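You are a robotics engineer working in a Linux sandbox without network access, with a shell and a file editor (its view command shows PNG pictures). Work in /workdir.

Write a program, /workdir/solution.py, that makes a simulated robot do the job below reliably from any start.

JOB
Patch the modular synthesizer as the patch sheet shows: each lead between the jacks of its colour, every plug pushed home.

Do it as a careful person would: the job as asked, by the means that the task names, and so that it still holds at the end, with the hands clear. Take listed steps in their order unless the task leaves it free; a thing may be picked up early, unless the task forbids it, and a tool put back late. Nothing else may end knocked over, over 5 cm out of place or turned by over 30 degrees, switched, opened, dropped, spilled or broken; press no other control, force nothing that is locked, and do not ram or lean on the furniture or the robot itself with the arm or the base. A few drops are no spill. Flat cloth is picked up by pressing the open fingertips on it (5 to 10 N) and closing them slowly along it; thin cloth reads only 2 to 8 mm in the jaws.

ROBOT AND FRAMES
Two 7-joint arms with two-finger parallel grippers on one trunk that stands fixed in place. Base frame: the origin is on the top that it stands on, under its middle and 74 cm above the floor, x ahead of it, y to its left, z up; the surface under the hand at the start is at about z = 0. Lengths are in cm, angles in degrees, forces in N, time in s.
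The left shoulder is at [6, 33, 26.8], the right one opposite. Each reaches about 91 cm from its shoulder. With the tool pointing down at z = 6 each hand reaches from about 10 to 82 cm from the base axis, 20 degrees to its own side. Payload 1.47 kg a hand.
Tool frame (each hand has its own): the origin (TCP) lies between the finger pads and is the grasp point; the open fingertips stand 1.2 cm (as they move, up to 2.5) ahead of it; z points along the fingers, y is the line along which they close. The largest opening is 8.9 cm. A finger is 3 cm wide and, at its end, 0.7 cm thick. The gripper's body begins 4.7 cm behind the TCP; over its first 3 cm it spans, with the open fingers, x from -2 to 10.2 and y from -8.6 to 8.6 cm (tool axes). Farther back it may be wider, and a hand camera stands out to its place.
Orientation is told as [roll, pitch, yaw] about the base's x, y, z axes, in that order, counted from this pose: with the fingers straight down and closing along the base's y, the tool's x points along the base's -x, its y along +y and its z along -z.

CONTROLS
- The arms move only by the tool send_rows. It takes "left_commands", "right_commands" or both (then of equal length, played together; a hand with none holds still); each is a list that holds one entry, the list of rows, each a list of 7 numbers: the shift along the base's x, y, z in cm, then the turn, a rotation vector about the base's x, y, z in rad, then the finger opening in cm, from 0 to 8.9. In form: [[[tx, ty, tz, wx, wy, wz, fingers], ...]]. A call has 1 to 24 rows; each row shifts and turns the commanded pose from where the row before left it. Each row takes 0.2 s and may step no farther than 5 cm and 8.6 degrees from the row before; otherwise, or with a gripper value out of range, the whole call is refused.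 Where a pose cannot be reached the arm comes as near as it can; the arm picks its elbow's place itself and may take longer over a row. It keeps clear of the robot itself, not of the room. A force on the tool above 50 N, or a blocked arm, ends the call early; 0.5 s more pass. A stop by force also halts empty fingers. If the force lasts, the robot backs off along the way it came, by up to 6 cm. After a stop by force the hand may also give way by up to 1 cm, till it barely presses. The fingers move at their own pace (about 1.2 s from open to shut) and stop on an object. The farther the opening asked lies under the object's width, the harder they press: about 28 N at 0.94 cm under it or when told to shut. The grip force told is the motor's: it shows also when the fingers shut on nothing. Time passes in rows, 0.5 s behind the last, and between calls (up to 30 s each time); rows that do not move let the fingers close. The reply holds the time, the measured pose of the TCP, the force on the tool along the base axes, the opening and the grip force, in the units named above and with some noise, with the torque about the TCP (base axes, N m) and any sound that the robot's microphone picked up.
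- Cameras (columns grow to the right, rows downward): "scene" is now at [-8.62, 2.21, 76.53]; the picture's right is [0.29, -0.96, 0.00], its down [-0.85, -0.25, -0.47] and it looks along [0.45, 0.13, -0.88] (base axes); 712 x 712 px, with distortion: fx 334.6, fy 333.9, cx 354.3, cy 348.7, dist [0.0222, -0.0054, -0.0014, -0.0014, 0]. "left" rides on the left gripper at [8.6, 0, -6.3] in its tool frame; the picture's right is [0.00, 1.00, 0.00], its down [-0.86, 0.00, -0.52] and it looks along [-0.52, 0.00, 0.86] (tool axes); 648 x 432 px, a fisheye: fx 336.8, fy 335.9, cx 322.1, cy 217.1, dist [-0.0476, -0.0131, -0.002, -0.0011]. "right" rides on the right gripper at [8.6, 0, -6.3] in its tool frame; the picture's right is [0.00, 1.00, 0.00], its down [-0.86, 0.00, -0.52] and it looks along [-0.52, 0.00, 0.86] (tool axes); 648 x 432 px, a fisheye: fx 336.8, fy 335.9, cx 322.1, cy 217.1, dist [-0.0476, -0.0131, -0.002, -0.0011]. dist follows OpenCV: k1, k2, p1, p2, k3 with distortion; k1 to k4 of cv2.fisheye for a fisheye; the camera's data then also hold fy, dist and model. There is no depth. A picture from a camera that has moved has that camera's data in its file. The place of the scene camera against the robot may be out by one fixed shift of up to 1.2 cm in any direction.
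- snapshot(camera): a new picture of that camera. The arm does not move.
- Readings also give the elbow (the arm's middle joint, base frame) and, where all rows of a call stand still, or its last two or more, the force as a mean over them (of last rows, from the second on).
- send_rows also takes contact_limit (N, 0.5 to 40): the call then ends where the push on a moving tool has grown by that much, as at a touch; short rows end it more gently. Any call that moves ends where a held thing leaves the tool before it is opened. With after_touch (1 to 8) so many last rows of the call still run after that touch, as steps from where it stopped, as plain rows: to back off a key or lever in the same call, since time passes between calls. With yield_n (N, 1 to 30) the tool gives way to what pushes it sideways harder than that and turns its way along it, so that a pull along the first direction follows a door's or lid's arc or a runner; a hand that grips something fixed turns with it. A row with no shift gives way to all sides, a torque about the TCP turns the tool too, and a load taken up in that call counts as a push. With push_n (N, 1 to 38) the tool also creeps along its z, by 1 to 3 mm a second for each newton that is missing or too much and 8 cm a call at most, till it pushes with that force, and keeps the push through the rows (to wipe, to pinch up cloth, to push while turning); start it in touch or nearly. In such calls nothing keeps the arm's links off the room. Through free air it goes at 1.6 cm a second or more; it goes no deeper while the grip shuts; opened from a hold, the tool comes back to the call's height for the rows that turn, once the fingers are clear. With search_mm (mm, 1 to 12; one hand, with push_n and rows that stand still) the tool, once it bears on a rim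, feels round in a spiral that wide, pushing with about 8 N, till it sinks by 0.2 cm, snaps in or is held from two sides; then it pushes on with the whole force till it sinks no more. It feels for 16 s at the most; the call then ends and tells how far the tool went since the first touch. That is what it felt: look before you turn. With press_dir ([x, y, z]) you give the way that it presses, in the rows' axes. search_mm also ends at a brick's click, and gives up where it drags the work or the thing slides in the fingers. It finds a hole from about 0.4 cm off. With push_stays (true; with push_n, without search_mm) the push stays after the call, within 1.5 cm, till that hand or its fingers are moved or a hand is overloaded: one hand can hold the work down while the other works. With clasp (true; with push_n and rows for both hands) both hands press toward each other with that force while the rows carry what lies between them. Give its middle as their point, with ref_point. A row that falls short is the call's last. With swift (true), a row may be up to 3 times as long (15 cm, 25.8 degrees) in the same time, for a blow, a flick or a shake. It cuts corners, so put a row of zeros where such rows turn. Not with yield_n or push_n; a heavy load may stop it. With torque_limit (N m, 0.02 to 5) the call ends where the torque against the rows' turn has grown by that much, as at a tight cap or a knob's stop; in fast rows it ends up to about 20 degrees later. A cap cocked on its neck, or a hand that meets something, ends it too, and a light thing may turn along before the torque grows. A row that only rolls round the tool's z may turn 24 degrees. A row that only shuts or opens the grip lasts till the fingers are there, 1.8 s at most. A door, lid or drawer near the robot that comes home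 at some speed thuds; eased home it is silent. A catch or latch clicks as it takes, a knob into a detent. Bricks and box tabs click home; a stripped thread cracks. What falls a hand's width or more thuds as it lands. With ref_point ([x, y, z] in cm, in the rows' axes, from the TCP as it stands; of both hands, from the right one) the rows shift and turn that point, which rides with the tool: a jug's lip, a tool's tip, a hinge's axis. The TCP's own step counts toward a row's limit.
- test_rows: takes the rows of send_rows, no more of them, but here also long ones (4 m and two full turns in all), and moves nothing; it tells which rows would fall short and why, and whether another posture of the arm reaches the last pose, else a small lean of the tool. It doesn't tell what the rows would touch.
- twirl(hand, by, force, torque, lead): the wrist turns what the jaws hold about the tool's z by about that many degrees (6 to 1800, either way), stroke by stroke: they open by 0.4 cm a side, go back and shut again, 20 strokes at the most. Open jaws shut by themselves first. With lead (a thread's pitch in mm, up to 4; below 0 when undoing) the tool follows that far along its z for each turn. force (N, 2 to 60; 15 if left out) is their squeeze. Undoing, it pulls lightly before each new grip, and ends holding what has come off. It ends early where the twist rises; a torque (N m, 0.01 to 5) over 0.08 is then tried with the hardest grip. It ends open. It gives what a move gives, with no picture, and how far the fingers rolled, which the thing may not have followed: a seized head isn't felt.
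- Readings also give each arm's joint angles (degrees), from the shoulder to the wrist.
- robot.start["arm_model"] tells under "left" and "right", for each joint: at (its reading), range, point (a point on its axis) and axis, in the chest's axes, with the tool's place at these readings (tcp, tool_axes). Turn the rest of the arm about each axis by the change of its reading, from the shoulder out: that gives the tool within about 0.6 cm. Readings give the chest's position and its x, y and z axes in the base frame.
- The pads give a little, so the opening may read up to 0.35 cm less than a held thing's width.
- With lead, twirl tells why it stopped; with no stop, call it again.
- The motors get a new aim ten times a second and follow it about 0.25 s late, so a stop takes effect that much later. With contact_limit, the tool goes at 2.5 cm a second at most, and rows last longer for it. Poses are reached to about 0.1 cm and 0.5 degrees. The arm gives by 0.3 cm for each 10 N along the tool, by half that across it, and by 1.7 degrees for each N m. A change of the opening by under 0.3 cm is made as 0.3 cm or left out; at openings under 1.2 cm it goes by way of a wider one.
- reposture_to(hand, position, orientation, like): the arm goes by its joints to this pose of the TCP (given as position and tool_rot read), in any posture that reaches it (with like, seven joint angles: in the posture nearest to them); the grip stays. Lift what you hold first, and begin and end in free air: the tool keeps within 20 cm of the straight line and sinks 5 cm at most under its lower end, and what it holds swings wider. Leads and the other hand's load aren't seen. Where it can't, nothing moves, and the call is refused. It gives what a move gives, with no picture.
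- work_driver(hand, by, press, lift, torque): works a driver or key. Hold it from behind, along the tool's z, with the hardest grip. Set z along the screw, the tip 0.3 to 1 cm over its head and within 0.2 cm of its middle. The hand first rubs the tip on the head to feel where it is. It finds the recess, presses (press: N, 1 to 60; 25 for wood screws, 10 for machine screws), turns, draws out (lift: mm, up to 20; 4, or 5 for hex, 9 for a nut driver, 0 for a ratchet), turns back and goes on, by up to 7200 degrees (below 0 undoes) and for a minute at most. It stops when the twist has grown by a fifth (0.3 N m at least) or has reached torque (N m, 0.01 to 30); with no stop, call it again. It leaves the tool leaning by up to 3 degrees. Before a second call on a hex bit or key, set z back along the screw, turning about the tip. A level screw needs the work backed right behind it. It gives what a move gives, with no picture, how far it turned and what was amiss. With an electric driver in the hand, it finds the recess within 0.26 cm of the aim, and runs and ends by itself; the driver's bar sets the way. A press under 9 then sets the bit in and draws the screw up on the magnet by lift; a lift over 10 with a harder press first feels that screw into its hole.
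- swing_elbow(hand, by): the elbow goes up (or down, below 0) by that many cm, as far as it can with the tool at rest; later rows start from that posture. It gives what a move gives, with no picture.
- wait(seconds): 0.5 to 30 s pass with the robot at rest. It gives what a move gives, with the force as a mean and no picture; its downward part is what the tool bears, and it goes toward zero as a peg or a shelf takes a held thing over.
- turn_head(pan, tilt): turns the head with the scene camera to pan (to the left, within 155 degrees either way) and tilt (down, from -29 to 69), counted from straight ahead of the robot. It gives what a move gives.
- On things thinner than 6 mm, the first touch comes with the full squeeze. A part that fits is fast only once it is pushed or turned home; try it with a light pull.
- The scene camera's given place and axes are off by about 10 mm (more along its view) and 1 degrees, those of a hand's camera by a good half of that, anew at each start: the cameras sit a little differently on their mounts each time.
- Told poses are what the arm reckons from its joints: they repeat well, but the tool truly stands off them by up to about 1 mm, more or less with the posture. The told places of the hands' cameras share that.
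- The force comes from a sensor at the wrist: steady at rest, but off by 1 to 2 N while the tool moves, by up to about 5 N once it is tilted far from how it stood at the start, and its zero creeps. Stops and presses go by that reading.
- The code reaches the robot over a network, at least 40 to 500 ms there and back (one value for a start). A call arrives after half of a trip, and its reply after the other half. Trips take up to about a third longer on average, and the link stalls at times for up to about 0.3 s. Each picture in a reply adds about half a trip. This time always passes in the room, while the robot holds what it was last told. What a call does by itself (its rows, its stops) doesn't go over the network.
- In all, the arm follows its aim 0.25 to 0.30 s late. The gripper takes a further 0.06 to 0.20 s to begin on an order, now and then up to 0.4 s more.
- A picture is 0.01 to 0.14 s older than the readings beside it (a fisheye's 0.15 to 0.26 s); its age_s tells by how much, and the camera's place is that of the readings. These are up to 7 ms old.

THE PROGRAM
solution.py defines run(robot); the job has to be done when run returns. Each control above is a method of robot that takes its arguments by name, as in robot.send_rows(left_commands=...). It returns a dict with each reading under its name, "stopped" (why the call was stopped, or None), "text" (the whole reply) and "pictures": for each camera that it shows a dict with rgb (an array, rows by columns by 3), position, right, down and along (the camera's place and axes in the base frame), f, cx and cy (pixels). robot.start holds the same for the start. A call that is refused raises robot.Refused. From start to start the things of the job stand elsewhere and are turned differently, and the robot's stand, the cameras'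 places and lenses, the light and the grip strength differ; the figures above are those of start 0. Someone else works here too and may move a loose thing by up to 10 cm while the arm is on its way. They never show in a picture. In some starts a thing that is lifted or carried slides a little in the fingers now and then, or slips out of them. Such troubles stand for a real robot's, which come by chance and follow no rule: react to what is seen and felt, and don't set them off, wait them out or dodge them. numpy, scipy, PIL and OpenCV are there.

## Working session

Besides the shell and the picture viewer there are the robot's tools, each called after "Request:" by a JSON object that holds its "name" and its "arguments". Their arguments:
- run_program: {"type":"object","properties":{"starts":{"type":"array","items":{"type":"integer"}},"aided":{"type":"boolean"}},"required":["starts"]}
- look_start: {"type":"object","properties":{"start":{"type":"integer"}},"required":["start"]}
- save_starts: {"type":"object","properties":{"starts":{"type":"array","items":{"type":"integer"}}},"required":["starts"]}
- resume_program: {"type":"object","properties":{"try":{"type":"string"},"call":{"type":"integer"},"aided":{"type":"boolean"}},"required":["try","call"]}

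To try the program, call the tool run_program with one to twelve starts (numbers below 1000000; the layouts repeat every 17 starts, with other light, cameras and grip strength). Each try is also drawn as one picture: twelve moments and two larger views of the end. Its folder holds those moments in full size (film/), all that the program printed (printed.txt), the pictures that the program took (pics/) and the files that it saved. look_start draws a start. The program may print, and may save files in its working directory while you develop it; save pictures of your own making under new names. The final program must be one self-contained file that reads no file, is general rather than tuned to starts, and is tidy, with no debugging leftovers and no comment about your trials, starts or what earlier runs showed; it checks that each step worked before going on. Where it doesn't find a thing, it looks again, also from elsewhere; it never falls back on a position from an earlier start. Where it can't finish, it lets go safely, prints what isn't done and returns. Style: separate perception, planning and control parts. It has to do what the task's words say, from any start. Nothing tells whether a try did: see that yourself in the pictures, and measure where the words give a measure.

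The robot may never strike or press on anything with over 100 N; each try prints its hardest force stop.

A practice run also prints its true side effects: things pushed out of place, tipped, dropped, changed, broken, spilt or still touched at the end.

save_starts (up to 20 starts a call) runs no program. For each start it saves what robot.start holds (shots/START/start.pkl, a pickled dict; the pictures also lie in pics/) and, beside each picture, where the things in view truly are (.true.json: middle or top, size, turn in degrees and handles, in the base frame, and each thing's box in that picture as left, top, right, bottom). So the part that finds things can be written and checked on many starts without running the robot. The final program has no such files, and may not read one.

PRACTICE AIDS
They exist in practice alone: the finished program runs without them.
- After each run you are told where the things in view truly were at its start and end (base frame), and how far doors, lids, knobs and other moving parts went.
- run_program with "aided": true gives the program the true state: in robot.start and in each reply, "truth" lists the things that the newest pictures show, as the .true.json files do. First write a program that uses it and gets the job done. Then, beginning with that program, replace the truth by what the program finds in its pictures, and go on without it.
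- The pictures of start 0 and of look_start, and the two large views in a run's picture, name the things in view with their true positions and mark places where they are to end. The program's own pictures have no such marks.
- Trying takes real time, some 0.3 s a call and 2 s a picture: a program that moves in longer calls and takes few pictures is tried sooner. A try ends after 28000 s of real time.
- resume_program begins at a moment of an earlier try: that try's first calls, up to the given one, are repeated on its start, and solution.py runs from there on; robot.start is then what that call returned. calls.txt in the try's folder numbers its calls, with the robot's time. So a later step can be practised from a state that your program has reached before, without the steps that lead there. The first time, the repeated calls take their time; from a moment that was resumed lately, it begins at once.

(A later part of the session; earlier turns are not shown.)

```bash
cd /workdir && cat src/b_see.py
```

```text
# =============================================================================
# Perception
# =============================================================================

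class Mount:
    """Where a hand camera sits in the tool frame; the rows of axes are right, down and along."""

    def __init__(self, place, axes):
        self.place, self.axes = place, axes

    @staticmethod
    def told(picture, tool_place, tool):
        place, axes = told_pose(picture)
        return Mount((place - tool_place) @ tool, axes @ tool)

    def moved(self, change):
        return Mount(self.place + change[:3], Rotation.from_rotvec(change[3:]).as_matrix() @ self.axes)


def told_pose(picture):
    axes = np.array([picture["right"], picture["down"], picture["along"]], float)
    return np.array(picture["position"], float), Rotation.from_matrix(axes).as_matrix()


class View:
    """A picture with its camera's pose and lens."""

    def __init__(self, picture, gain, mount=None, tool_frame=None):
        self.rgb = np.asarray(picture["rgb"], np.float32) * np.float32(gain)
        self.focal = np.array([picture["f"], picture.get("fy", picture["f"])])
        self.centre = np.array([picture["cx"], picture["cy"]])
        self.dist = np.r_[picture.get("dist", []), np.zeros(5)][:5]
        self.fisheye = picture.get("model") == "fisheye"
        self.tool_frame = tool_frame
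        self.place, self.axes = told_pose(picture)
        if mount is not None:
            self.remount(mount)

    def remount(self, mount):
        tool_place, tool = self.tool_frame
        self.place, self.axes = tool_place + tool @ mount.place, mount.axes @ tool.T

    def project(self, points):
        local = (np.asarray(points, float) - self.place) @ self.axes.T
        k = self.dist
        radius = np.hypot(local[..., :1], local[..., 1:2]) + 1e-9
        angle = np.arctan2(radius, local[..., 2:])
        if self.fisheye:
            a2 = angle ** 2
            flat = local[..., :2] / radius * angle * (1 + a2 * (k[0] + a2 * (k[1] + a2 * (k[2] + a2 * k[3]))))
        else:
            flat = local[..., :2] / np.maximum(local[..., 2:], 1e-6)
            r2 = (flat ** 2).sum(axis=-1, keepdims=True)
            skew = np.array([k[3], k[2]])
            flat = flat * (1 + r2 * (k[0] + r2 * (k[1] + r2 * k[4])) + 2 * (flat @ skew)[..., None]) + r2 * skew
        return np.where(angle < 1.0, flat * self.focal + self.centre, -1e3)

    def shows(self, points, border=2.0):
        pixels = self.project(points)
        return np.all((pixels > border) & (pixels < np.array(self.rgb.shape[1::-1]) - 1 - border), axis=-1)

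    def sample(self, image, points):
        return read_pixels(image, self.project(points))


def read_pixels(image, pixels):
    pixels = np.float32(pixels)
    return cv2.remap(image, pixels[..., 0], pixels[..., 1], cv2.INTER_LINEAR)


def grid(first, second, cell):
    """Two coordinate planes over the spans (from, to), in steps of cell."""
    return np.meshgrid(*(np.linspace(a, b, round(abs(b - a) / cell) + 1) for a, b in (first, second)), indexing="ij")


def blurred(image, sigma):
    return cv2.GaussianBlur(np.float32(image), (0, 0), sigma)


def disc(diameter):
    size = 2 * int(diameter / 2) + 1
    return cv2.getStructuringElement(cv2.MORPH_ELLIPSE, (size, size))


def likeness(rgb, colour):
    """How much each pixel has of a lead's colour: about 1 on the lead, 0 on grey and other hues."""
    hue, strength = COLOURS[colour]
    red, green, blue = np.moveaxis(rgb, -1, 0)
    a, b = red - (green + blue) / 2, (green - blue) * 0.866
    cos, sin, _ = heading(hue)
    along, across = a * cos + b * sin, np.abs(b * cos - a * sin)
    return np.float32(np.clip((along - 1.2 * across) / (rgb.max(axis=-1) + 8.0) / strength, 0.0, 1.3))


def best_match(image, pattern):
    scores = cv2.matchTemplate(np.float32(image), np.float32(pattern), cv2.TM_CCOEFF_NORMED)
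    _, score, _, (column, row) = cv2.minMaxLoc(np.nan_to_num(scores, posinf=0.0))
    return score, row, column


# ---- The synthesizer --------------------------------------------------------

def find_panel(view):
    """The panel's rough pose by its row of light and dark modules, or None."""
    cell = 0.25
    back, left = grid((9.25, -3.75), (16.5, -16.5), cell)
    column, aside = np.divmod(left + 3 * COLUMN_PITCH, COLUMN_PITCH)
    aside -= COLUMN_PITCH / 2
    label = (np.abs(back - 5.05) < 0.6) & (np.abs(aside) < 2.4)
    knob = np.hypot(back - ROW_PITCH / 2 - KNOB_BEHIND, aside) < 1.0
    pattern = blurred(np.where(label, 0.8 - 0.6 * (column % 2), column % 2) * ~knob, 1.0)
    grey = np.log(view.rgb.mean(axis=2) + 15.0)
    backs, lefts = grid((65.0, 0.0), (75.0, -30.0), cell)
    found = []
    for yaw in np.arange(-30.0, 31.0, 2.0):
        points = Panel([0.0, 0.0, PANEL_HEIGHT], yaw).point(backs, lefts)
        image = np.where(view.shows(points), view.sample(grey, points), np.median(grey))
        score, row, column = best_match(image, pattern)
        found.append((score, yaw, points[row + round(9.25 / cell), column + round(16.5 / cell)]))
    score, yaw, middle = max(found, key=lambda match: match[0])
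    return Panel(middle, yaw) if score > 0.7 else None


def find_jacks(view, panel, reach, jacks=JACKS):
    """The pixels of those jacks that show as a dark hole in a light ring near their places."""
    cell, half = 1 / 30, 14
    ring_y, ring_x = grid((-half, half), (-half, half), 1)
    radius, angle = np.hypot(ring_x, ring_y) * cell, np.arctan2(ring_y, ring_x)
    hole, kernels = radius < 0.14, []
    for sector in np.arange(8) * np.pi / 4:
        arc = (np.cos(angle - sector) > 0.8) & (radius > 0.3) & (radius < 0.45)
        kernels.append(np.float32(arc / arc.sum() - hole / hole.sum()))
    span = (round(reach / cell) + half) * cell
    back, left = grid((span, -span), (span, -span), cell)
    grey, found = np.log(view.rgb.mean(axis=2) + 10.0), {}
    for jack in jacks:
        points = Panel(panel.jack(jack), panel.yaw).point(back, left)
        if not view.shows(points).all():
            continue
        image = view.sample(grey, points)
        scores = np.min([cv2.filter2D(image, -1, kernel) for kernel in kernels], axis=0)[half:-half, half:-half]
        _, score, _, (column, row) = cv2.minMaxLoc(scores)
        if score > 0.4:
            window = np.s_[row:row + 2 * half + 1, column:column + 2 * half + 1]
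            near = image[window]
            level = (near[hole].mean() + np.median(near[(radius > 0.3) & (radius < 0.45)])) / 2
            weight = np.maximum(level - near, 0.0) * (radius < 0.27)
            found[jack] = view.project(np.tensordot(weight, points[window], 2) / weight.sum())
    return found


def fit_panel(views, panel, mount=None, jacks=JACKS):
    """Fits the panel's pose to the jacks in the views, and with it the camera's mount if one is given.

    Gives (panel, mount), or None if too few jacks agree."""
    def posed(values):
        moved = mount.moved(values[4:]) if mount else None
        for view in views if mount else ():
            view.remount(moved)
        return Panel(panel.middle + values[:3], panel.yaw + values[3]), moved

    def misses(values):
        fitted = posed(values)[0]
        return np.array([view.project(fitted.jack(jack)) - pixel for view, jack, pixel in seen])

    doubt = np.array([3.0, 3.0, 0.5, 5.0] + [1.0] * 3 + [0.02] * 3 if mount else [3.0, 3.0, 0.5, 5.0])
    values = np.zeros(len(doubt))
    for reach in (1.3, 0.6, 0.3):
        fitted = posed(values)[0]
        seen = [(view, *item) for view in views for item in find_jacks(view, fitted, reach, jacks).items()]
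        if len(seen) < 3:
            return None
        values = least_squares(lambda v: np.r_[misses(v).ravel(), 0.3 * v / doubt], values, x_scale=doubt,
                               loss="soft_l1" if reach > 1.0 else "cauchy", f_scale=0.5).x
    agreeing = np.sum(np.linalg.norm(misses(values), axis=1) < 1.2)
    return posed(values) if agreeing >= max(3 * len(views), 0.7 * len(seen)) else None


def neutral_gain(views, panel):
    """The gains of red, green and blue that make the panel's light grey modules grey."""
    back, aside = grid((2.5, -3.0), (-2.2, 2.2), 0.5)
    points = np.concatenate([panel.point(back, (2.5 - column) * COLUMN_PITCH + aside) for column in (0, 4)])
    rgb = np.concatenate([view.sample(view.rgb, points)[view.shows(points)] for view in views]) + 1.0
    return 1.0 / np.median(rgb / rgb.mean(axis=1, keepdims=True), axis=0)


# ---- The patch sheet --------------------------------------------------------

def find_sheet(view, panel):
    """The pose of the sheet behind the panel by its diagram of the modules, or None."""
    cell = 0.25

    def marks(image):
        return blurred(image, 0.45 / cell) - blurred(image, 1.5 / cell)

    v, u = grid((SHEET_FRAME[1] + 0.5, SHEET_FRAME[0] - 0.5), (-20.5, 20.5), cell)
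    aside = u % SHEET_PITCH - SHEET_PITCH / 2
    drawn = np.any([np.hypot(aside, v - row) < 0.85 for row in (*SHEET_ROWS, SHEET_KNOBS)], axis=0)
    lines = (np.abs(aside) > SHEET_PITCH / 2 - cell) | np.any([np.abs(v - edge) < cell for edge in SHEET_FRAME], axis=0)
    pattern = marks(-np.maximum(drawn * (np.abs(u) < 3 * SHEET_PITCH), 0.3 * lines))
    dark = np.log(view.rgb.min(axis=2) + 25.0)

    def matched(sheet, sideways, upward):
        vs, us = grid((v[0, 0] + upward, v[-1, 0] - upward), (u[0, 0] - sideways, u[0, -1] + sideways), cell)
        points = sheet.point(us, vs)
        image = np.where(view.shows(points), view.sample(dark, points), np.median(dark))
        score, row, column = best_match(np.clip(marks(image), -0.3, 0.3), pattern)
        return score, Sheet(sheet.point(column * cell - sideways, upward - row * cell), sheet.yaw)

    foot = panel.middle * [1.0, 1.0, 0.0]
    found = [matched(Sheet(foot + [behind, 0.0, 0.0], yaw), 25.0, 2.0)
             for behind in np.arange(12.0, 44.0, 2.0) for yaw in np.arange(-18.0, 19.0, 6.0)]
    score, sheet = max(found, key=lambda match: match[0])
    for step in (1.0, 0.5, 0.25):
        found = [matched(Sheet(sheet.foot + back * step * unit(sheet.point(0.0, 19.0) - view.place),
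                               sheet.yaw + 2.5 * step * yaw), 1.0, 1.0) for back in (-1, 0, 1) for yaw in (-1, 0, 1)]
        score, sheet = max(found, key=lambda match: match[0])
    return sheet if score > 0.55 else None


def read_patch(view, sheet):
    """The two jacks of each colour on the sheet, or None unless all twelve can be read."""
    cell = 0.1
    v, u = grid((1.4, -1.4), (-1.4, 1.4), cell)
    vs, us = grid((SHEET_FRAME[1], SHEET_FRAME[0]), (-19.0, 19.0), 0.5)
    rgb = view.sample(view.rgb, sheet.point(us, vs)).reshape(-1, 3)
    paper = np.median(rgb[rgb.sum(axis=1) >= np.median(rgb.sum(axis=1))], axis=0) + 1.0
    patch = {}
    for jack in JACKS:
        points = sheet.point(u + sheet.disc(jack)[0], v + sheet.disc(jack)[1])
        if not view.shows(points).all():
            return None
        rgb = view.sample(view.rgb, points) * (200.0 / paper)
        scores = {colour: cv2.erode(likeness(blurred(rgb, 1.5), colour), disc(0.9 / cell), borderValue=0).max()
                  for colour in COLOURS}
        colour = max(scores, key=scores.get)
        if scores[colour] > 0.45:
            patch.setdefault(colour, []).append(jack)
        elif np.median(rgb.min(axis=2)[np.hypot(u, v) < 0.6]) < 100.0:
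            return None
    return patch if patch and all(len(jacks) == 2 for jacks in patch.values()) else None


# ---- The leads --------------------------------------------------------------

def colour_map(view, colour, points, cell):
    """The likeness over a plane of points, less what broad things behind the lead have of it."""
    image = blurred(view.sample(likeness(blurred(view.rgb, 0.7), colour), points), 0.08 / cell)
    broad = np.minimum(cv2.morphologyEx(image, cv2.MORPH_OPEN, disc(2.6 / cell)), 0.7)
    return (image - broad) / (1.0 - broad)


def spot_plugs(view, colour, middle, first, second, half):
    """Plugs of a colour that lie in a square of the plane through middle, the clearest first."""
    cell = 0.1
    a, b = grid((-half, half), (-half, half), cell)
    points = middle + a[..., None] * first + b[..., None] * second
    image = colour_map(view, colour, points, cell)
    thick = cv2.morphologyEx(image, cv2.MORPH_OPEN, disc(0.9 / cell))
    count, labels = cv2.connectedComponents(np.uint8(thick > 0.42))
    found = []
    for label in range(1, count):
        cells = np.argwhere(labels == label)
        if not 1.2 < len(cells) * cell ** 2 < 7.5:
            continue
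        centre = cells.mean(axis=0)
        spread, axes = np.linalg.eigh(np.cov(cells.T))
        width, length = np.sqrt(12.0 * spread) * cell
        if not (width < 1.9 and 1.9 < length < 5.0 and length > 1.6 * width):
            continue
        beyond = length / 2 + np.array([0.5, 0.8, 1.1, 1.4])
        fan = np.multiply.outer(np.linspace(-0.35, 0.35, 7), axes[:, 0])
        ends = [np.mean(read_pixels(image, (centre + (beyond[:, None, None] * sign * axes[:, 1] + fan) / cell)
                                    [..., ::-1]).max(axis=1)) for sign in (1.0, -1.0)]
        if max(ends) < 0.25 or max(ends) - min(ends) < 0.15:
            continue
        way = axes[:, 1] * (1.0 if ends[0] < ends[1] else -1.0)
        front = centre * cell - half + way * length / 2
        score = thick[labels == label].mean() + abs(ends[0] - ends[1])
        found.append((score, Plug(middle + front @ [first, second], way @ [first, second])))
    return [plug for _, plug in sorted(found, key=lambda item: -item[0])]


def spot_lying(view, colour, middle, half):
    return spot_plugs(view, colour, middle, heading(0.0), heading(90.0), half)


def spot_upright(view, colour, middle, half):
    plugs = spot_plugs(view, colour, middle, unit(np.cross(UP, middle - view.place)), UP, half)
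    return [plug for plug in plugs if plug.way[2] < -0.8]


def outline(view, plug):
    """Points on the outline of a plug's barrel, and for each the way out of it."""
    side = unit(np.cross(plug.way, view.place - plug.behind(BARREL / 2)))
    near = np.cross(side, plug.way)
    stations = plug.behind(np.linspace(0.4, BARREL - 0.3, 8))
    front_rim = near * np.tanh(8.0 * unit(plug.front - view.place) @ plug.way)
    rim = [plug.front + (BARREL_R - 0.05) * (np.sin(a) * side + np.cos(a) * front_rim) for a in (-0.7, -0.5, 0.5, 0.7)]
    return (np.r_[stations + BARREL_R * side, stations - BARREL_R * side, rim],
            np.array([side] * 8 + [-side] * 8 + [plug.way] * 4))


def edges_near(image, pixels, normals, reach):
    """How far along each normal the likeness falls off most steeply; NaN where it does not."""
    steps = np.arange(-reach - 1.0, reach + 1.01, 0.25)
    along = normals[:, ::-1] * [1.0, -1.0]
    profile = np.mean([read_pixels(image, (pixels + k * along)[:, None] + steps[:, None] * normals[:, None])
                       for k in (-1.0, 0.0, 1.0)], axis=0)
    fall, steps = profile[:, :-8] - profile[:, 8:], steps[4:-4]
    best = (fall * np.exp(-0.3 * (steps / reach) ** 2)).argmax(axis=1)
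    peak = fall[np.arange(len(fall)), best]
    weight = np.maximum(fall - 0.6 * peak[:, None], 0.0) * (np.abs(steps - steps[best, None]) < 2.5) + 1e-9
    return np.where(peak > 0.1, weight @ steps / weight.sum(axis=1), np.nan)


def fit_plug(views, colour, plug, doubt):
    """Fits a plug to its barrel's outline in the views, or gives None if that does not show.

    doubt: how far its place (three values) and its way (three values) may be from the given ones."""
    doubt = np.r_[doubt, 0.5]
    images = [likeness(blurred(view.rgb, 0.7), colour) for view in views]

    def posed(values):
        return Plug(plug.front + values[:3], plug.way + values[3:6])

    def misses(values):
        return np.concatenate([((view.project(outline(view, posed(values))[0]) - pixels) * normals).sum(axis=1)
                               + values[6] - edges for view, (pixels, normals, edges) in zip(views, seen)])

    values = np.zeros(7)
    for reach in (0.45, 0.3, 0.15):
        seen = []
        for view, image in zip(views, images):
            points, outward = outline(view, posed(values))
            pixels = view.project(points)
            normals = view.project(points + 0.01 * outward) - pixels
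            normals /= np.linalg.norm(normals, axis=1, keepdims=True) + 1e-9
            scale = view.focal[0] / np.linalg.norm(plug.front - view.place)
            seen.append((pixels, normals, edges_near(image, pixels, normals, max(2.0, round(reach * scale)))))
        values = least_squares(lambda v: np.r_[np.nan_to_num(misses(v)), 0.4 * v / doubt], values,
                               x_scale=doubt, loss="soft_l1", f_scale=0.6).x
    good = (np.abs(np.nan_to_num(misses(values), nan=9.0)) < 1.5).reshape(len(views), -1)
    sides_show = np.all(good[:, :8].sum(axis=1) >= 4) and np.all(good[:, 8:16].sum(axis=1) >= 4)
    return posed(values) if sides_show and good[:, 16:].sum() >= 2 else None
```

```bash
cd /workdir && cat src/c_plan.py src/d_ctrl.py
```

```text
# =============================================================================
# Planning
# =============================================================================

class ArmModel:
    """An arm's kinematics, and the joint motion that follows a row of poses."""

    def __init__(self, start, hand):
        model = start["arm_model"][hand]
        chest, axes = np.array(start["chest position"]), np.array(start["chest axes"])
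        self.zero, self.limits = np.array(model["at"]), np.array(model["range"])
        self.points = np.array(model["point"]) @ axes + chest
        self.axes = np.array([unit(axis) for axis in np.array(model["axis"]) @ axes])
        self.tcp = np.array(model["tcp"]) @ axes + chest
        self.tool = Rotation.from_matrix((np.array(model["tool_axes"]) @ axes).T).as_matrix()

    def forward(self, joints):
        """The tool's place and axes, and a point and the axis of each joint."""
        turns = Rotation.from_rotvec(self.axes * np.radians(joints - self.zero)[:, None]).as_matrix()
        spin, shift = np.eye(3), np.zeros(3)
        points, axes = np.zeros((7, 3)), np.zeros((7, 3))
        for i in range(7):
            points[i], axes[i] = spin @ self.points[i] + shift, spin @ self.axes[i]
            spin = spin @ turns[i]
            shift = points[i] - spin @ self.points[i]
        return spin @ self.tcp + shift, spin @ self.tool, points, axes

    def reach(self, pose, joints, locked=(), steps=12):
        """The nearest joint angles that give the pose, or None."""
        goal = tool_axes(pose)
        low, high = self.limits[:, 0] + 1.0, self.limits[:, 1] - 1.0
        for _ in range(steps):
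            place, tool, points, axes = self.forward(joints)
            off = goal @ tool.T
            twist = 0.5 * np.array([off[2, 1] - off[1, 2], off[0, 2] - off[2, 0], off[1, 0] - off[0, 1]])
            error = np.r_[pose[:3] - place, 20.0 * twist]
            if np.linalg.norm(error) < 0.1:
                return joints
            jacobian = np.r_[np.cross(axes, place - points).T, 20.0 * axes.T]
            jacobian[:, list(locked)] = 0.0
            for _ in range(2):
                step = jacobian.T @ np.linalg.solve(jacobian @ jacobian.T + np.eye(6), error)
                jacobian[:, ((joints <= low) & (step < 0)) | ((joints >= high) & (step > 0))] = 0.0
            step *= min(1.0, 0.25 / (np.abs(step).max() + 1e-9))
            joints = np.clip(joints + np.degrees(step), low, high)
        return None

    def balls(self, joints, hand_balls):
        """Balls (x, y, z, radius) that cover the hand, the forearm and the rest of the arm."""
        place, tool, points, axes = self.forward(joints)
        shoulder, elbow, wrist = points[1], points[3], points[5]
        bend = wrist + 0.65 * axes[4] * ((elbow - wrist) @ axes[4])
        links = [(wrist, bend, 6.5, 6), (bend, elbow, 7.0, 3), (elbow, shoulder, 7.5, 5),
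                 (shoulder, shoulder * [1, 1, 0], 6.3, 7)]
        fore, bent, upper, stand = (np.c_[np.linspace(a, b, count), np.full(count, radius)]
                                    for a, b, radius, count in links)
        hand = np.c_[hand_balls[:, :3] @ tool.T + place, hand_balls[:, 3]]
        return hand, np.r_[fore, bent], np.r_[upper, stand]


def hand_balls(opening, held=None):
    """Balls (x, y, z, radius) in the tool frame that cover a hand and its plug."""
    half, knuckle = opening / 2, 4.5 + 0.31 * opening
    one_side = [(x, half + 0.35, z, 0.35) for x in (-1.15, 0.0, 1.15) for z in (2.08, 1.2)]
    one_side += [(x, half + 0.65, z, 0.7) for x in (-0.85, 0.85) for z in (0.2, -1.0)]
    one_side += [(0.0, half + 1.0, -2.3, 1.6), (0.0, (half + 1.0 + knuckle) / 2, -3.4, 1.6),
                 (0.0, knuckle, -4.4, 1.7), (0.0, 3.0, -6.9, 2.5), (0.0, 2.1, -10.0, 3.3),
                 (-4.3, 0.6, -9.8, 1.9), (-4.3, 0.6, -11.0, 1.9)]
    one_side += [(x, 1.25, z, 0.4) for x, z in ((9.75, -5.7), (10.9, -7.75), (7.7, -7.05), (8.85, -9.0))]
    balls = one_side + [(x, -y, z, r) for x, y, z, r in one_side]
    balls += [(0.0, 0.0, -6.9, 2.5), (9.3, 0.0, -7.4, 1.7), (6.8, 0.0, -9.0, 1.6), (4.5, 0.0, -9.8, 1.6),
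              (0.0, 0.0, -14.0, 4.3), (0.0, 0.0, -18.0, 4.6), (0.0, -5.3, -17.0, 1.8),
              (0.0, 0.0, -22.0, 5.0), (0.0, 0.0, -26.0, 5.3)]
    if held is not None:
        balls += [(*held.behind(-0.9), 0.5), (*held.behind(0.4), 0.6)]
    return np.array(balls)


class Room:
    """What the arms have to keep clear of, as boxes."""

    def __init__(self):
        self.boxes = {}
        self.put("table", [40.0, 0.0, -10.0], np.eye(3), [100.0, 200.0, 10.0])
        self.put("mast", [-2.0, 0.0, 35.0], np.eye(3), [6.0, 5.0, 35.0])
        self.put("head", [-5.0, 1.0, 76.0], np.eye(3), [9.0, 9.0, 8.0])

    def put(self, name, middle, axes, half):
        self.boxes[name] = (np.asarray(middle, float), axes, np.asarray(half, float))

    def put_synth(self, panel, filled):
        axes = turn(panel.yaw)
        self.boxes = {name: box for name, box in self.boxes.items() if name not in JACKS}
        self.put("case", panel.point(2.6, 0.0, -PANEL_HEIGHT / 2), axes, [7.1, 18.0, PANEL_HEIGHT / 2])
        for column in range(6):
            self.put(f"knob {column}", panel.knob(column), axes, [1.1, 1.1, KNOB_HEIGHT + 0.3])
        for jack in filled:
            self.put(jack, panel.jack(jack), axes, [BARREL_R, BARREL_R, BARREL + TAIL + 0.5])

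    def put_sheet(self, sheet):
        width, height = SHEET_SIZE
        axes = np.c_[sheet.back, sheet.right, sheet.up]
        self.put("sheet", sheet.point(0.0, height / 2) + 4.0 * sheet.back, axes, [5.0, width / 2 + 1, height / 2 + 1])
        self.put("wall", sheet.foot + 40.0 * heading(0.0), np.eye(3), [20.0, 200.0, 150.0])

    def clearance(self, balls, without=()):
        middles, axes, halves = (np.array(part) for part in
                                 zip(*(box for name, box in self.boxes.items() if name not in without)))
        beyond = np.abs((balls[None, :, :3] - middles[:, None]) @ axes) - halves[:, None]
        distance = np.linalg.norm(np.maximum(beyond, 0.0), axis=2) + np.minimum(beyond.max(axis=2), 0.0)
        return distance.min(axis=0) - balls[:, 3]


def sampled(starts, ways, speed=4.0):
    """Poses, one a row, that lead each hand through its waypoints in step with the other."""
    poses = {hand: [starts[hand]] for hand in ways}
    legs = len(next(iter(ways.values())))
    for leg in range(legs):
        moves = {hand: ways[hand][leg] - poses[hand][-1] for hand in ways}
        rows = max(max(np.linalg.norm(m[:3]) / speed, np.linalg.norm(m[3:]) / 8.2) for m in moves.values())
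        steps = np.ones(max(1, int(np.ceil(rows))))
        if rows > 2.5:
            steps = np.r_[[0.3, 0.7] if leg == 0 else [1.0], steps[2:], [0.7, 0.3] if leg == legs - 1 else [1.0]]
        for hand in ways:
            poses[hand] += list(poses[hand][-1] + np.outer(np.cumsum(steps) / steps.sum(), moves[hand]))
    return poses


def gaps(balls, others):
    apart = np.linalg.norm(balls[:, None, :3] - others[None, :, :3], axis=2)
    return (apart - others[:, 3]).min(axis=1) - balls[:, 3]


class HandState:
    def __init__(self, pose, joints, opening, held):
        self.pose, self.joints, self.opening, self.held = pose, joints, opening, held

    def but(self, **changes):
        return HandState(**{**vars(self), **changes})


class Planner:
    """Tries motions out on the arms' models. A state maps each hand to a HandState."""

    def __init__(self, start):
        self.models = {hand: ArmModel(start, hand) for hand in HANDS}
        self.room = Room()

    def clearances(self, joints, shapes, moving, without):
        parts = {hand: self.models[hand].balls(joints[hand], shapes[hand]) for hand in HANDS}
        found = []
        for hand in moving:
            tool, forearm, rest = parts[hand]
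            outer = np.r_[tool, forearm]
            found += [self.room.clearance(outer, without), gaps(tool, rest),
                      gaps(outer, np.vstack(parts[OTHER[hand]])) - 1.0]
        return np.concatenate(found)

    def trial(self, state, ways, without=()):
        """The least clearance along the ways (below 0: no way through) and the state after them."""
        poses = sampled({hand: state[hand].pose for hand in ways}, ways, 3.0)
        joints = {hand: state[hand].joints for hand in HANDS}
        shapes = {hand: hand_balls(state[hand].opening, state[hand].held) for hand in HANDS}
        excused = np.minimum(self.clearances(joints, shapes, ways, without) - 0.15, 0.0)
        least = np.inf
        for row in range(1, len(next(iter(poses.values())))):
            for hand in ways:
                joints[hand] = self.models[hand].reach(poses[hand][row], joints[hand])
                if joints[hand] is None:
                    return -np.inf, state
            least = min(least, (self.clearances(joints, shapes, ways, without) - excused).min())
            if least < 0.0:
                return least, state
        return least, {**state, **{hand: state[hand].but(pose=ways[hand][-1], joints=joints[hand]) for hand in ways}}

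    def upright(self, hand, pose):
        """Joint angles for a pose with the elbow right over the line from shoulder to wrist."""
        model = self.models[hand]
        out = bearing(pose[:3] - 24.0 * tool_axes(pose)[:, 2] - model.points[0])
        guess = [-SIDE[hand] * out, 0.0, 0.0, 100.0, 0.0, 70.0, -SIDE[hand] * wrapped(out - pose[3] - 180.0), ]
        return model.reach(pose, np.clip(guess, *model.limits.T), locked=[2], steps=40)

    def swing(self, state, hand, pose):
        """Upright joint angles for a pose, if the arm can turn its joints straight to them."""
        goal = self.upright(hand, pose)
        if goal is None:
            return None
        joints = {each: state[each].joints for each in HANDS}
        shapes = {each: hand_balls(state[each].opening, state[each].held) for each in HANDS}
        for joints[hand] in np.linspace(joints[hand], goal, 20)[1:]:
            if self.clearances(joints, shapes, [hand], ()).min() < 3.0:
                return None
        return goal

    def wound(self, hand, now, goal):
        """The goal, with its yaw counted the way round that the wrist can turn."""
        base = self.models[hand].points[0]
        swing = wrapped(bearing(goal[:3] - base) - bearing(now.pose[:3] - base))
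        options = wrapped(goal[3] - now.pose[3]) + np.array([0.0, -360.0, 360.0])
        wrist = now.joints[6] + SIDE[hand] * (options - swing)
        return np.r_[goal[:3], now.pose[3] + options[np.abs(wrist).argmin()], goal[4]]

    def routes(self, state, goals):
        """Ways to the goals, the simplest first."""
        starts = {hand: state[hand].pose for hand in goals}

        def over(hand, rise):
            height = max(starts[hand][2], goals[hand][2]) + rise
            return [np.r_[pose[:2], height, pose[3:]] for pose in (starts[hand], goals[hand])] + [goals[hand]]

        yield {hand: [goals[hand]] for hand in goals}
        for rise in (0.0, 6.0, 14.0):
            yield {hand: over(hand, rise) for hand in goals}
        for aside in (12.0, 25.0):
            yield {hand: [shifted(pose, [0.0, SIDE[hand] * aside, 4.0]) for pose in (starts[hand], goals[hand])]
                   + [goals[hand]] for hand in goals}
        if len(goals) == 2:
            for rise, first in itertools.product((0.0, 12.0), HANDS):
                second = OTHER[first]
                yield {first: over(first, rise) + [goals[first]] * 3, second: [starts[second]] * 3 + over(second, rise)}

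    def route(self, state, goals, margin=0.0):
        """A free way to the goals and the state after it, or None."""
        goals = {hand: self.wound(hand, state[hand], goal) for hand, goal in goals.items()}
        for ways in self.routes(state, goals):
            least, after = self.trial(state, ways)
            if least >= margin:
                return ways, after
        return None


# =============================================================================
# Control
# =============================================================================

class Arms:
    """Moves the two arms, keeps their readings and takes pictures."""

    def __init__(self, robot, planner):
        self.robot, self.planner = robot, planner
        self.readings = robot.start
        self.opening = {hand: min(8.9, robot.start[hand + "_gripper_width"]) for hand in HANDS}
        self.held = {hand: None for hand in HANDS}
        self.yaw = {hand: 0.0 for hand in HANDS}
        self.mounts = {hand: Mount.told(robot.start["pictures"][hand], *self.frame(hand)) for hand in HANDS}
        self.gains = {camera: np.ones(3) for camera in (*HANDS, "scene")}
        self.sounds = []

    def reading(self, hand, name):
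        return np.array(self.readings[f"{hand}_{name}"], float)

    def frame(self, hand):
        angles = Rotation.from_euler("xyz", self.reading(hand, "tool_rot"), degrees=True)
        return self.reading(hand, "position"), angles.as_matrix() * [-1.0, 1.0, -1.0]

    def pose(self, hand):
        _, pitch, yaw = self.reading(hand, "tool_rot")
        return np.r_[self.reading(hand, "position"), self.yaw[hand] + wrapped(yaw - self.yaw[hand]), pitch]

    def state(self):
        return {hand: HandState(self.pose(hand), self.reading(hand, "joint angles"),
                                max(self.opening[hand], 2 * BARREL_R), self.held[hand]) for hand in HANDS}

    def send(self, rows, **options):
        """Plays rows for one hand or both; tells why they were stopped, if they were."""
        commands = {hand + "_commands": [np.asarray(some, float).tolist()] for hand, some in rows.items()}
        self.readings = self.robot.send_rows(**commands, **options)
        self.sounds += [line for line in self.readings["text"].splitlines() if line.startswith("heard")]
        return self.readings["stopped"]

    def row(self, hand, shift=(0.0, 0.0, 0.0), spin=(0.0, 0.0, 0.0)):
        return [*shift, *spin, self.opening[hand]]

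    def follow(self, ways, speed=4.0, still=2):
        """Leads the hands through waypoints and lets them come to rest."""
        poses = sampled({hand: self.pose(hand) for hand in ways}, ways, speed)
        rows = {}
        for hand, some in poses.items():
            axes = [self.frame(hand)[1]] + [tool_axes(pose) for pose in some[1:]]
            spins = [Rotation.from_matrix(b @ a.T).as_rotvec() for a, b in zip(axes, axes[1:])]
            spins[0] *= min(1.0, 0.149 / (np.linalg.norm(spins[0]) + 1e-9))
            rows[hand] = [self.row(hand, (b - a)[:3], spin) for a, b, spin in zip(some, some[1:], spins)]
            rows[hand] += [self.row(hand)] * still
        for first in range(0, len(next(iter(rows.values()))), 24):
            stopped = self.send({hand: some[first:first + 24] for hand, some in rows.items()})
            self.yaw.update({hand: some[:first + 25][-1][3] for hand, some in poses.items()})
            if stopped:
                raise Mishap(stopped)
        for hand, some in poses.items():
            off = self.pose(hand) - some[-1]
            if np.linalg.norm(off[:3]) > 1.5 or np.abs(off[3:]).max() > 5.0:
                raise Mishap(f"the {hand} hand did not get where it should")

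    def go(self, speed=4.0, **goals):
        found = self.planner.route(self.state(), goals)
        if found is None:
            raise Mishap("no free way for the " + " and ".join(goals) + " hand")
        self.follow(found[0], speed)

    def straighten(self, hand, pose):
        """Takes an empty hand to a pose by its joints, so that the arm ends upright; tells if it did."""
        joints = self.planner.swing(self.state(), hand, pose)
        if joints is None:
            return False
        try:
            self.readings = self.robot.reposture_to(hand=hand, position=pose[:3].tolist(), like=joints.tolist(),
                                                    orientation=[0.0, float(pose[4]), float(wrapped(pose[3]))])
        except self.robot.Refused:
            return False
        if self.readings["stopped"]:
            raise Mishap(self.readings["stopped"])
        return True

    def look(self, camera):
        picture = self.robot.snapshot(camera=camera)["pictures"][camera]
        if camera == "scene":
            return View(picture, self.gains[camera])
        return View(picture, self.gains[camera], self.mounts[camera], self.frame(camera))
```

```bash
cd /workdir && for f in dev/hook.py dev/data.py dev/fake.py dev/x1.py dev/mont.py tmp/u2.py tmp/u4.py; do echo "#### $f"; cat $f; done
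```

```text
#### dev/hook.py


# ---- development only: log every call
import pickle as _pk, time as _tm
class _Logged:
    def __init__(s, robot):
        s._r = robot; s.Refused = robot.Refused; s.start = robot.start; s.log = []; s.truth = robot.start.get('truth')
        s._add('start', {}, robot.start); s.t = robot.start.get('t', 0)
    def _add(s, name, kw, rep):
        d = dict(rep)
        if 'pictures' in d: d['pictures'] = {c: {k: v for k, v in p.items() if k != 'rgb'} for c, p in d['pictures'].items()}
        s.log.append((name, kw, d))
    def __getattr__(s, name):
        f = getattr(s._r, name)
        def call(**kw):
            try: rep = f(**kw)
            except s.Refused as e:
                s.log.append((name, kw, {'refused': str(e)})); raise
            s._add(name, kw, rep); s.t = rep.get('t', s.t)
            if rep.get('truth') is not None: s.truth = rep['truth']
            return rep
        return call
_run = run
def run(robot):
    global _R
    _R = _Logged(robot)
    try: _run(_R)
    finally:
        _pk.dump(_R.log, open('log.pkl', 'wb')); print('cpu', round(_tm.process_time(), 1))
#### dev/data.py
import pickle, glob, cv2, numpy as np, importlib.util, sys, os
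from scipy.spatial.transform import Rotation
def build(parts=('a_head','b_see','c_plan','d_ctrl','e_job')):
    src=''.join(open(f'/workdir/src/{p}.py').read() for p in parts if os.path.exists(f'/workdir/src/{p}.py'))
    open('/workdir/tmp/built.py','w').write(src)
    spec=importlib.util.spec_from_file_location('built','/workdir/tmp/built.py'); M=importlib.util.module_from_spec(spec); sys.modules['built']=M; spec.loader.exec_module(M); return M
def load_log(run):
    log=pickle.load(open(run+'/log.pkl','rb')); files=sorted(glob.glob(run+'/pics/*.png'),key=lambda f:int(f.split('/')[-1].split('_')[0]))
    q={c:[f for f in files if f.endswith(c+'.png')] for c in('left','right','scene')}
    for n,kw,d in log:
        for c,p in d.get('pictures',{}).items():
            p['file']=q[c].pop(0); p['rgb']=cv2.imread(p['file'])[...,::-1].copy()
    return log
def frame(r,h): return np.array(r[h+'_position'],float),Rotation.from_euler('xyz',r[h+'_tool_rot'],degrees=True).as_matrix()*[-1,1,-1]
def views(M,run):
    log=load_log(run); st=log[0][2]; now=st; out=[]
    mounts={h:M.Mount.told(st['pictures'][h],*frame(st,h)) for h in M.HANDS}
    for n,kw,d in log[1:]:
        if 'left_position' in d: now=d
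        if n=='snapshot':
            c=kw['camera']; p=d['pictures'][c]
            v=M.View(p,np.ones(3)) if c=='scene' else M.View(p,np.ones(3),mounts[c],frame(now,c))
            v.cam=c; v.file=p['file']; v.truth=d.get('truth'); v.now=now; v.pic=p; out.append(v)
    return out,mounts,log
def save(name,im): cv2.imwrite(name,np.clip(im,0,255).astype(np.uint8)[...,::-1] if im.ndim==3 else np.clip(im,0,255).astype(np.uint8))
#### dev/fake.py
"""A kinematic stand-in for the robot, for checking plans offline."""
import pickle, numpy as np
from scipy.spatial.transform import Rotation
class Fake:
    class Refused(Exception): pass
    def __init__(s, M, start, truth=None):
        s.M=M; s.start=start; s.now=dict(start); s.m={h:M.ArmModel(start,h) for h in M.HANDS}; s.t=0; s.truth=truth
    def send_rows(s,**kw):
        n=0
        for h in s.M.HANDS:
            rows=kw.get(h+'_commands')
            if rows is None: continue
            rows=np.array(rows[0]); n=len(rows); assert n<=24
            q=np.array(s.now[h+'_joint angles'],float); p=np.array(s.now[h+'_position'],float)
            R=Rotation.from_euler('xyz',s.now[h+'_tool_rot'],degrees=True)
            for r in rows:
                assert np.linalg.norm(r[:3])<=5 and np.linalg.norm(r[3:6])<=0.15,r
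                p=p+r[:3]; R=Rotation.from_rotvec(r[3:6])*R; e=R.as_euler('xyz',degrees=True)
                q2=s.m[h].reach(np.r_[p,e[2],e[1]],q)
                if q2 is None: print('fake: unreachable',h,p,e)
                else: q=q2
            s.now={**s.now,h+'_position':p,h+'_tool_rot':e,h+'_joint angles':q.round(1)}
        s.t+=0.2*n+0.75
        s.now.update(text='',stopped=None,t=s.t); return s.now
    def reposture_to(s,hand,position,orientation,like):
        s.t+=3; s.now={**s.now,hand+'_position':position,hand+'_tool_rot':orientation,hand+'_joint angles':np.round(like,1),'text':'','stopped':None}; return s.now
    def wait(s,seconds): s.t+=seconds+0.25; return s.now
    def snapshot(s,camera): s.t+=0.3; return {'pictures':s.start['pictures']}
    def test_rows(s,**kw): return {'text':''}
#### dev/x1.py
def run(robot):
    pl = Planner(robot.start); a = Arms(robot, pl)
    def show(h): print(h, robot.t, a.pose(h).round(1), a.reading(h, 'joint angles'))
    pl.room.put("low", [45, 20, 0], np.eye(3), [27, 90, 14])
    for h, p in (('left', [22., 72, 40, -45, 0]), ('right', [30., -2, 38, 0, 15])):
        p = np.array(p); print(h, a.reading(h, 'joint angles'), pl.upright(h, p).round(1))
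        if not a.straighten(h, p): print('no swing'); a.go(**{h: p})
        show(h)
    a.readings = robot.wait(seconds=0.5)
    a.look('scene'); T = {t['name']: t for t in robot.truth}
    a.look('right'); T.update({t['name']: t for t in robot.truth})
    del pl.room.boxes['low']
    s = T['modular synthesizer']; yaw = s['yaw'] + 90
    panel = Panel(np.r_[s['centre'][:2], 5.3] - 2.6 * heading(yaw), yaw); pl.room.put_synth(panel, [])
    s = T['patch sheet']; yaw = s['yaw'] + 90
    pl.room.put_sheet(Sheet(np.r_[s['centre'][:2], 0] - 9.65 * heading(yaw), yaw))
    def view(hand, target, yaw, pitch, dist):
        m = a.mounts[hand]
        return pose_with(m.place + dist * unit(m.axes[2] - 0.15 * m.axes[1]), target, yaw, pitch)
    def visit(h, *args):
        try: a.go(**{h: view(h, *args)}); a.look(h); show(h)
        except Mishap as e: print(args, e)
    for yaw, pitch, dist in [(0, 20, 23), (-90, 5, 20), (-180, -28, 19), (-215, 0, 20)]: visit('right', panel.point(0, -10), yaw, pitch, dist)
    a.go(right=np.array([32., -10, 30, -200, 0]))
    p = view('right', panel.point(-2, -31, -4), 0, 35, 28)
    if not a.straighten('right', p): print('no swing'); a.go(right=p)
    show('right')
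    visit('left', panel.point(-2, 29, -4), 0, 35, 30); a.look('right')
    for yaw, pitch, dist in [(-40, 30, 23), (-100, -15, 20), (-180, -28, 19), (-150, -5, 22)]: visit("left", panel.point(1, 7), yaw, pitch, dist)
    print(robot.test_rows(left_commands=[[[0, -45, 0, 0, 0, 0, 8]]])['text'])
#### dev/mont.py
import sys,cv2,numpy as np
# mont.py out cols scale files...
out,cols,sc=sys.argv[1],int(sys.argv[2]),float(sys.argv[3])
ims=[]
for f in sys.argv[4:]:
    crop=None
    if '@' in f: f,c=f.split('@'); crop=list(map(int,c.split(',')))
    im=cv2.imread(f)
    if crop: im=im[crop[1]:crop[3],crop[0]:crop[2]]
    im=cv2.resize(im,None,fx=sc,fy=sc,interpolation=cv2.INTER_CUBIC if sc>1 else cv2.INTER_AREA)
    cv2.putText(im,f.split('/')[-1][:-4],(5,18),0,0.6,(0,255,255),2); ims.append(im)
H=max(i.shape[0] for i in ims);W=max(i.shape[1] for i in ims)
ims=[np.pad(i,((0,H-i.shape[0]),(0,W-i.shape[1]),(0,0))) for i in ims]
while len(ims)%cols: ims.append(np.zeros_like(ims[0]))
cv2.imwrite(out,np.vstack([np.hstack(ims[i:i+cols]) for i in range(0,len(ims),cols)]))
#### tmp/u2.py
import sys,pickle,time; sys.path[:0]=['dev','tmp']
import m1 as M, numpy as np
from fake import Fake
np.set_printoptions(suppress=True,linewidth=200)
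for s,x,y in [(0,22,24),(3,30.8,26.9),(2,20,32),(14,33,22),(19,33,32)]:
    st=pickle.load(open(f'shots/{s}/start.pkl','rb'))
    f=Fake(M,st,[{'name':'modular synthesizer','centre':[x,y,3.3],'yaw':-90},{'name':'patch sheet','centre':[x+28.6,y-4,3.3],'yaw':-90}])
    t=time.time(); print('start',s)
    try: M.run(f)
    except M.Mishap as e: print('MISHAP',e)
    print(time.time()-t)
#### tmp/u4.py
import sys,time; sys.path.insert(0,'dev')
from data import *
M=build(); np.set_printoptions(precision=2,suppress=True,linewidth=200)
for run in sorted(glob.glob('runs/013_*')):
    V,mounts,log=views(M,run); sc,v=V
    t=time.time(); P=M.find_panel(v); t1=time.time()
    print(run,P and (P.middle,P.yaw),round(t1-t,2))
    r=M.fit_panel([v],P); print('   fit',r and (r[0].middle,round(r[0].yaw,1)),len(M.find_jacks(v,P,1.3)),'gain',M.neutral_gain([v],P))
    t=time.time()
    for w in (sc,v):
        S=M.find_sheet(w,P); print('   sheet',w.cam,S and (S.foot,S.yaw,M.read_patch(w,S)),round(time.time()-t,1))
    v.rgb*=np.float32(M.neutral_gain([v],P))
    for c in ('green','blue','purple','red','yellow'):
        pl=M.spot_lying(v,c,np.array([25,22,1.05]),50.)
        f=[M.fit_plug([v],c,p,[1,1,.01,.2,.2,.001]) for p in pl]
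        print('   ',c,[(p.behind(1.1)[:2],round(M.bearing(-p.way)),q and (q.behind(1.1)[:2],round(M.bearing(-q.way)))) for p,q in zip(pl,f)])
```

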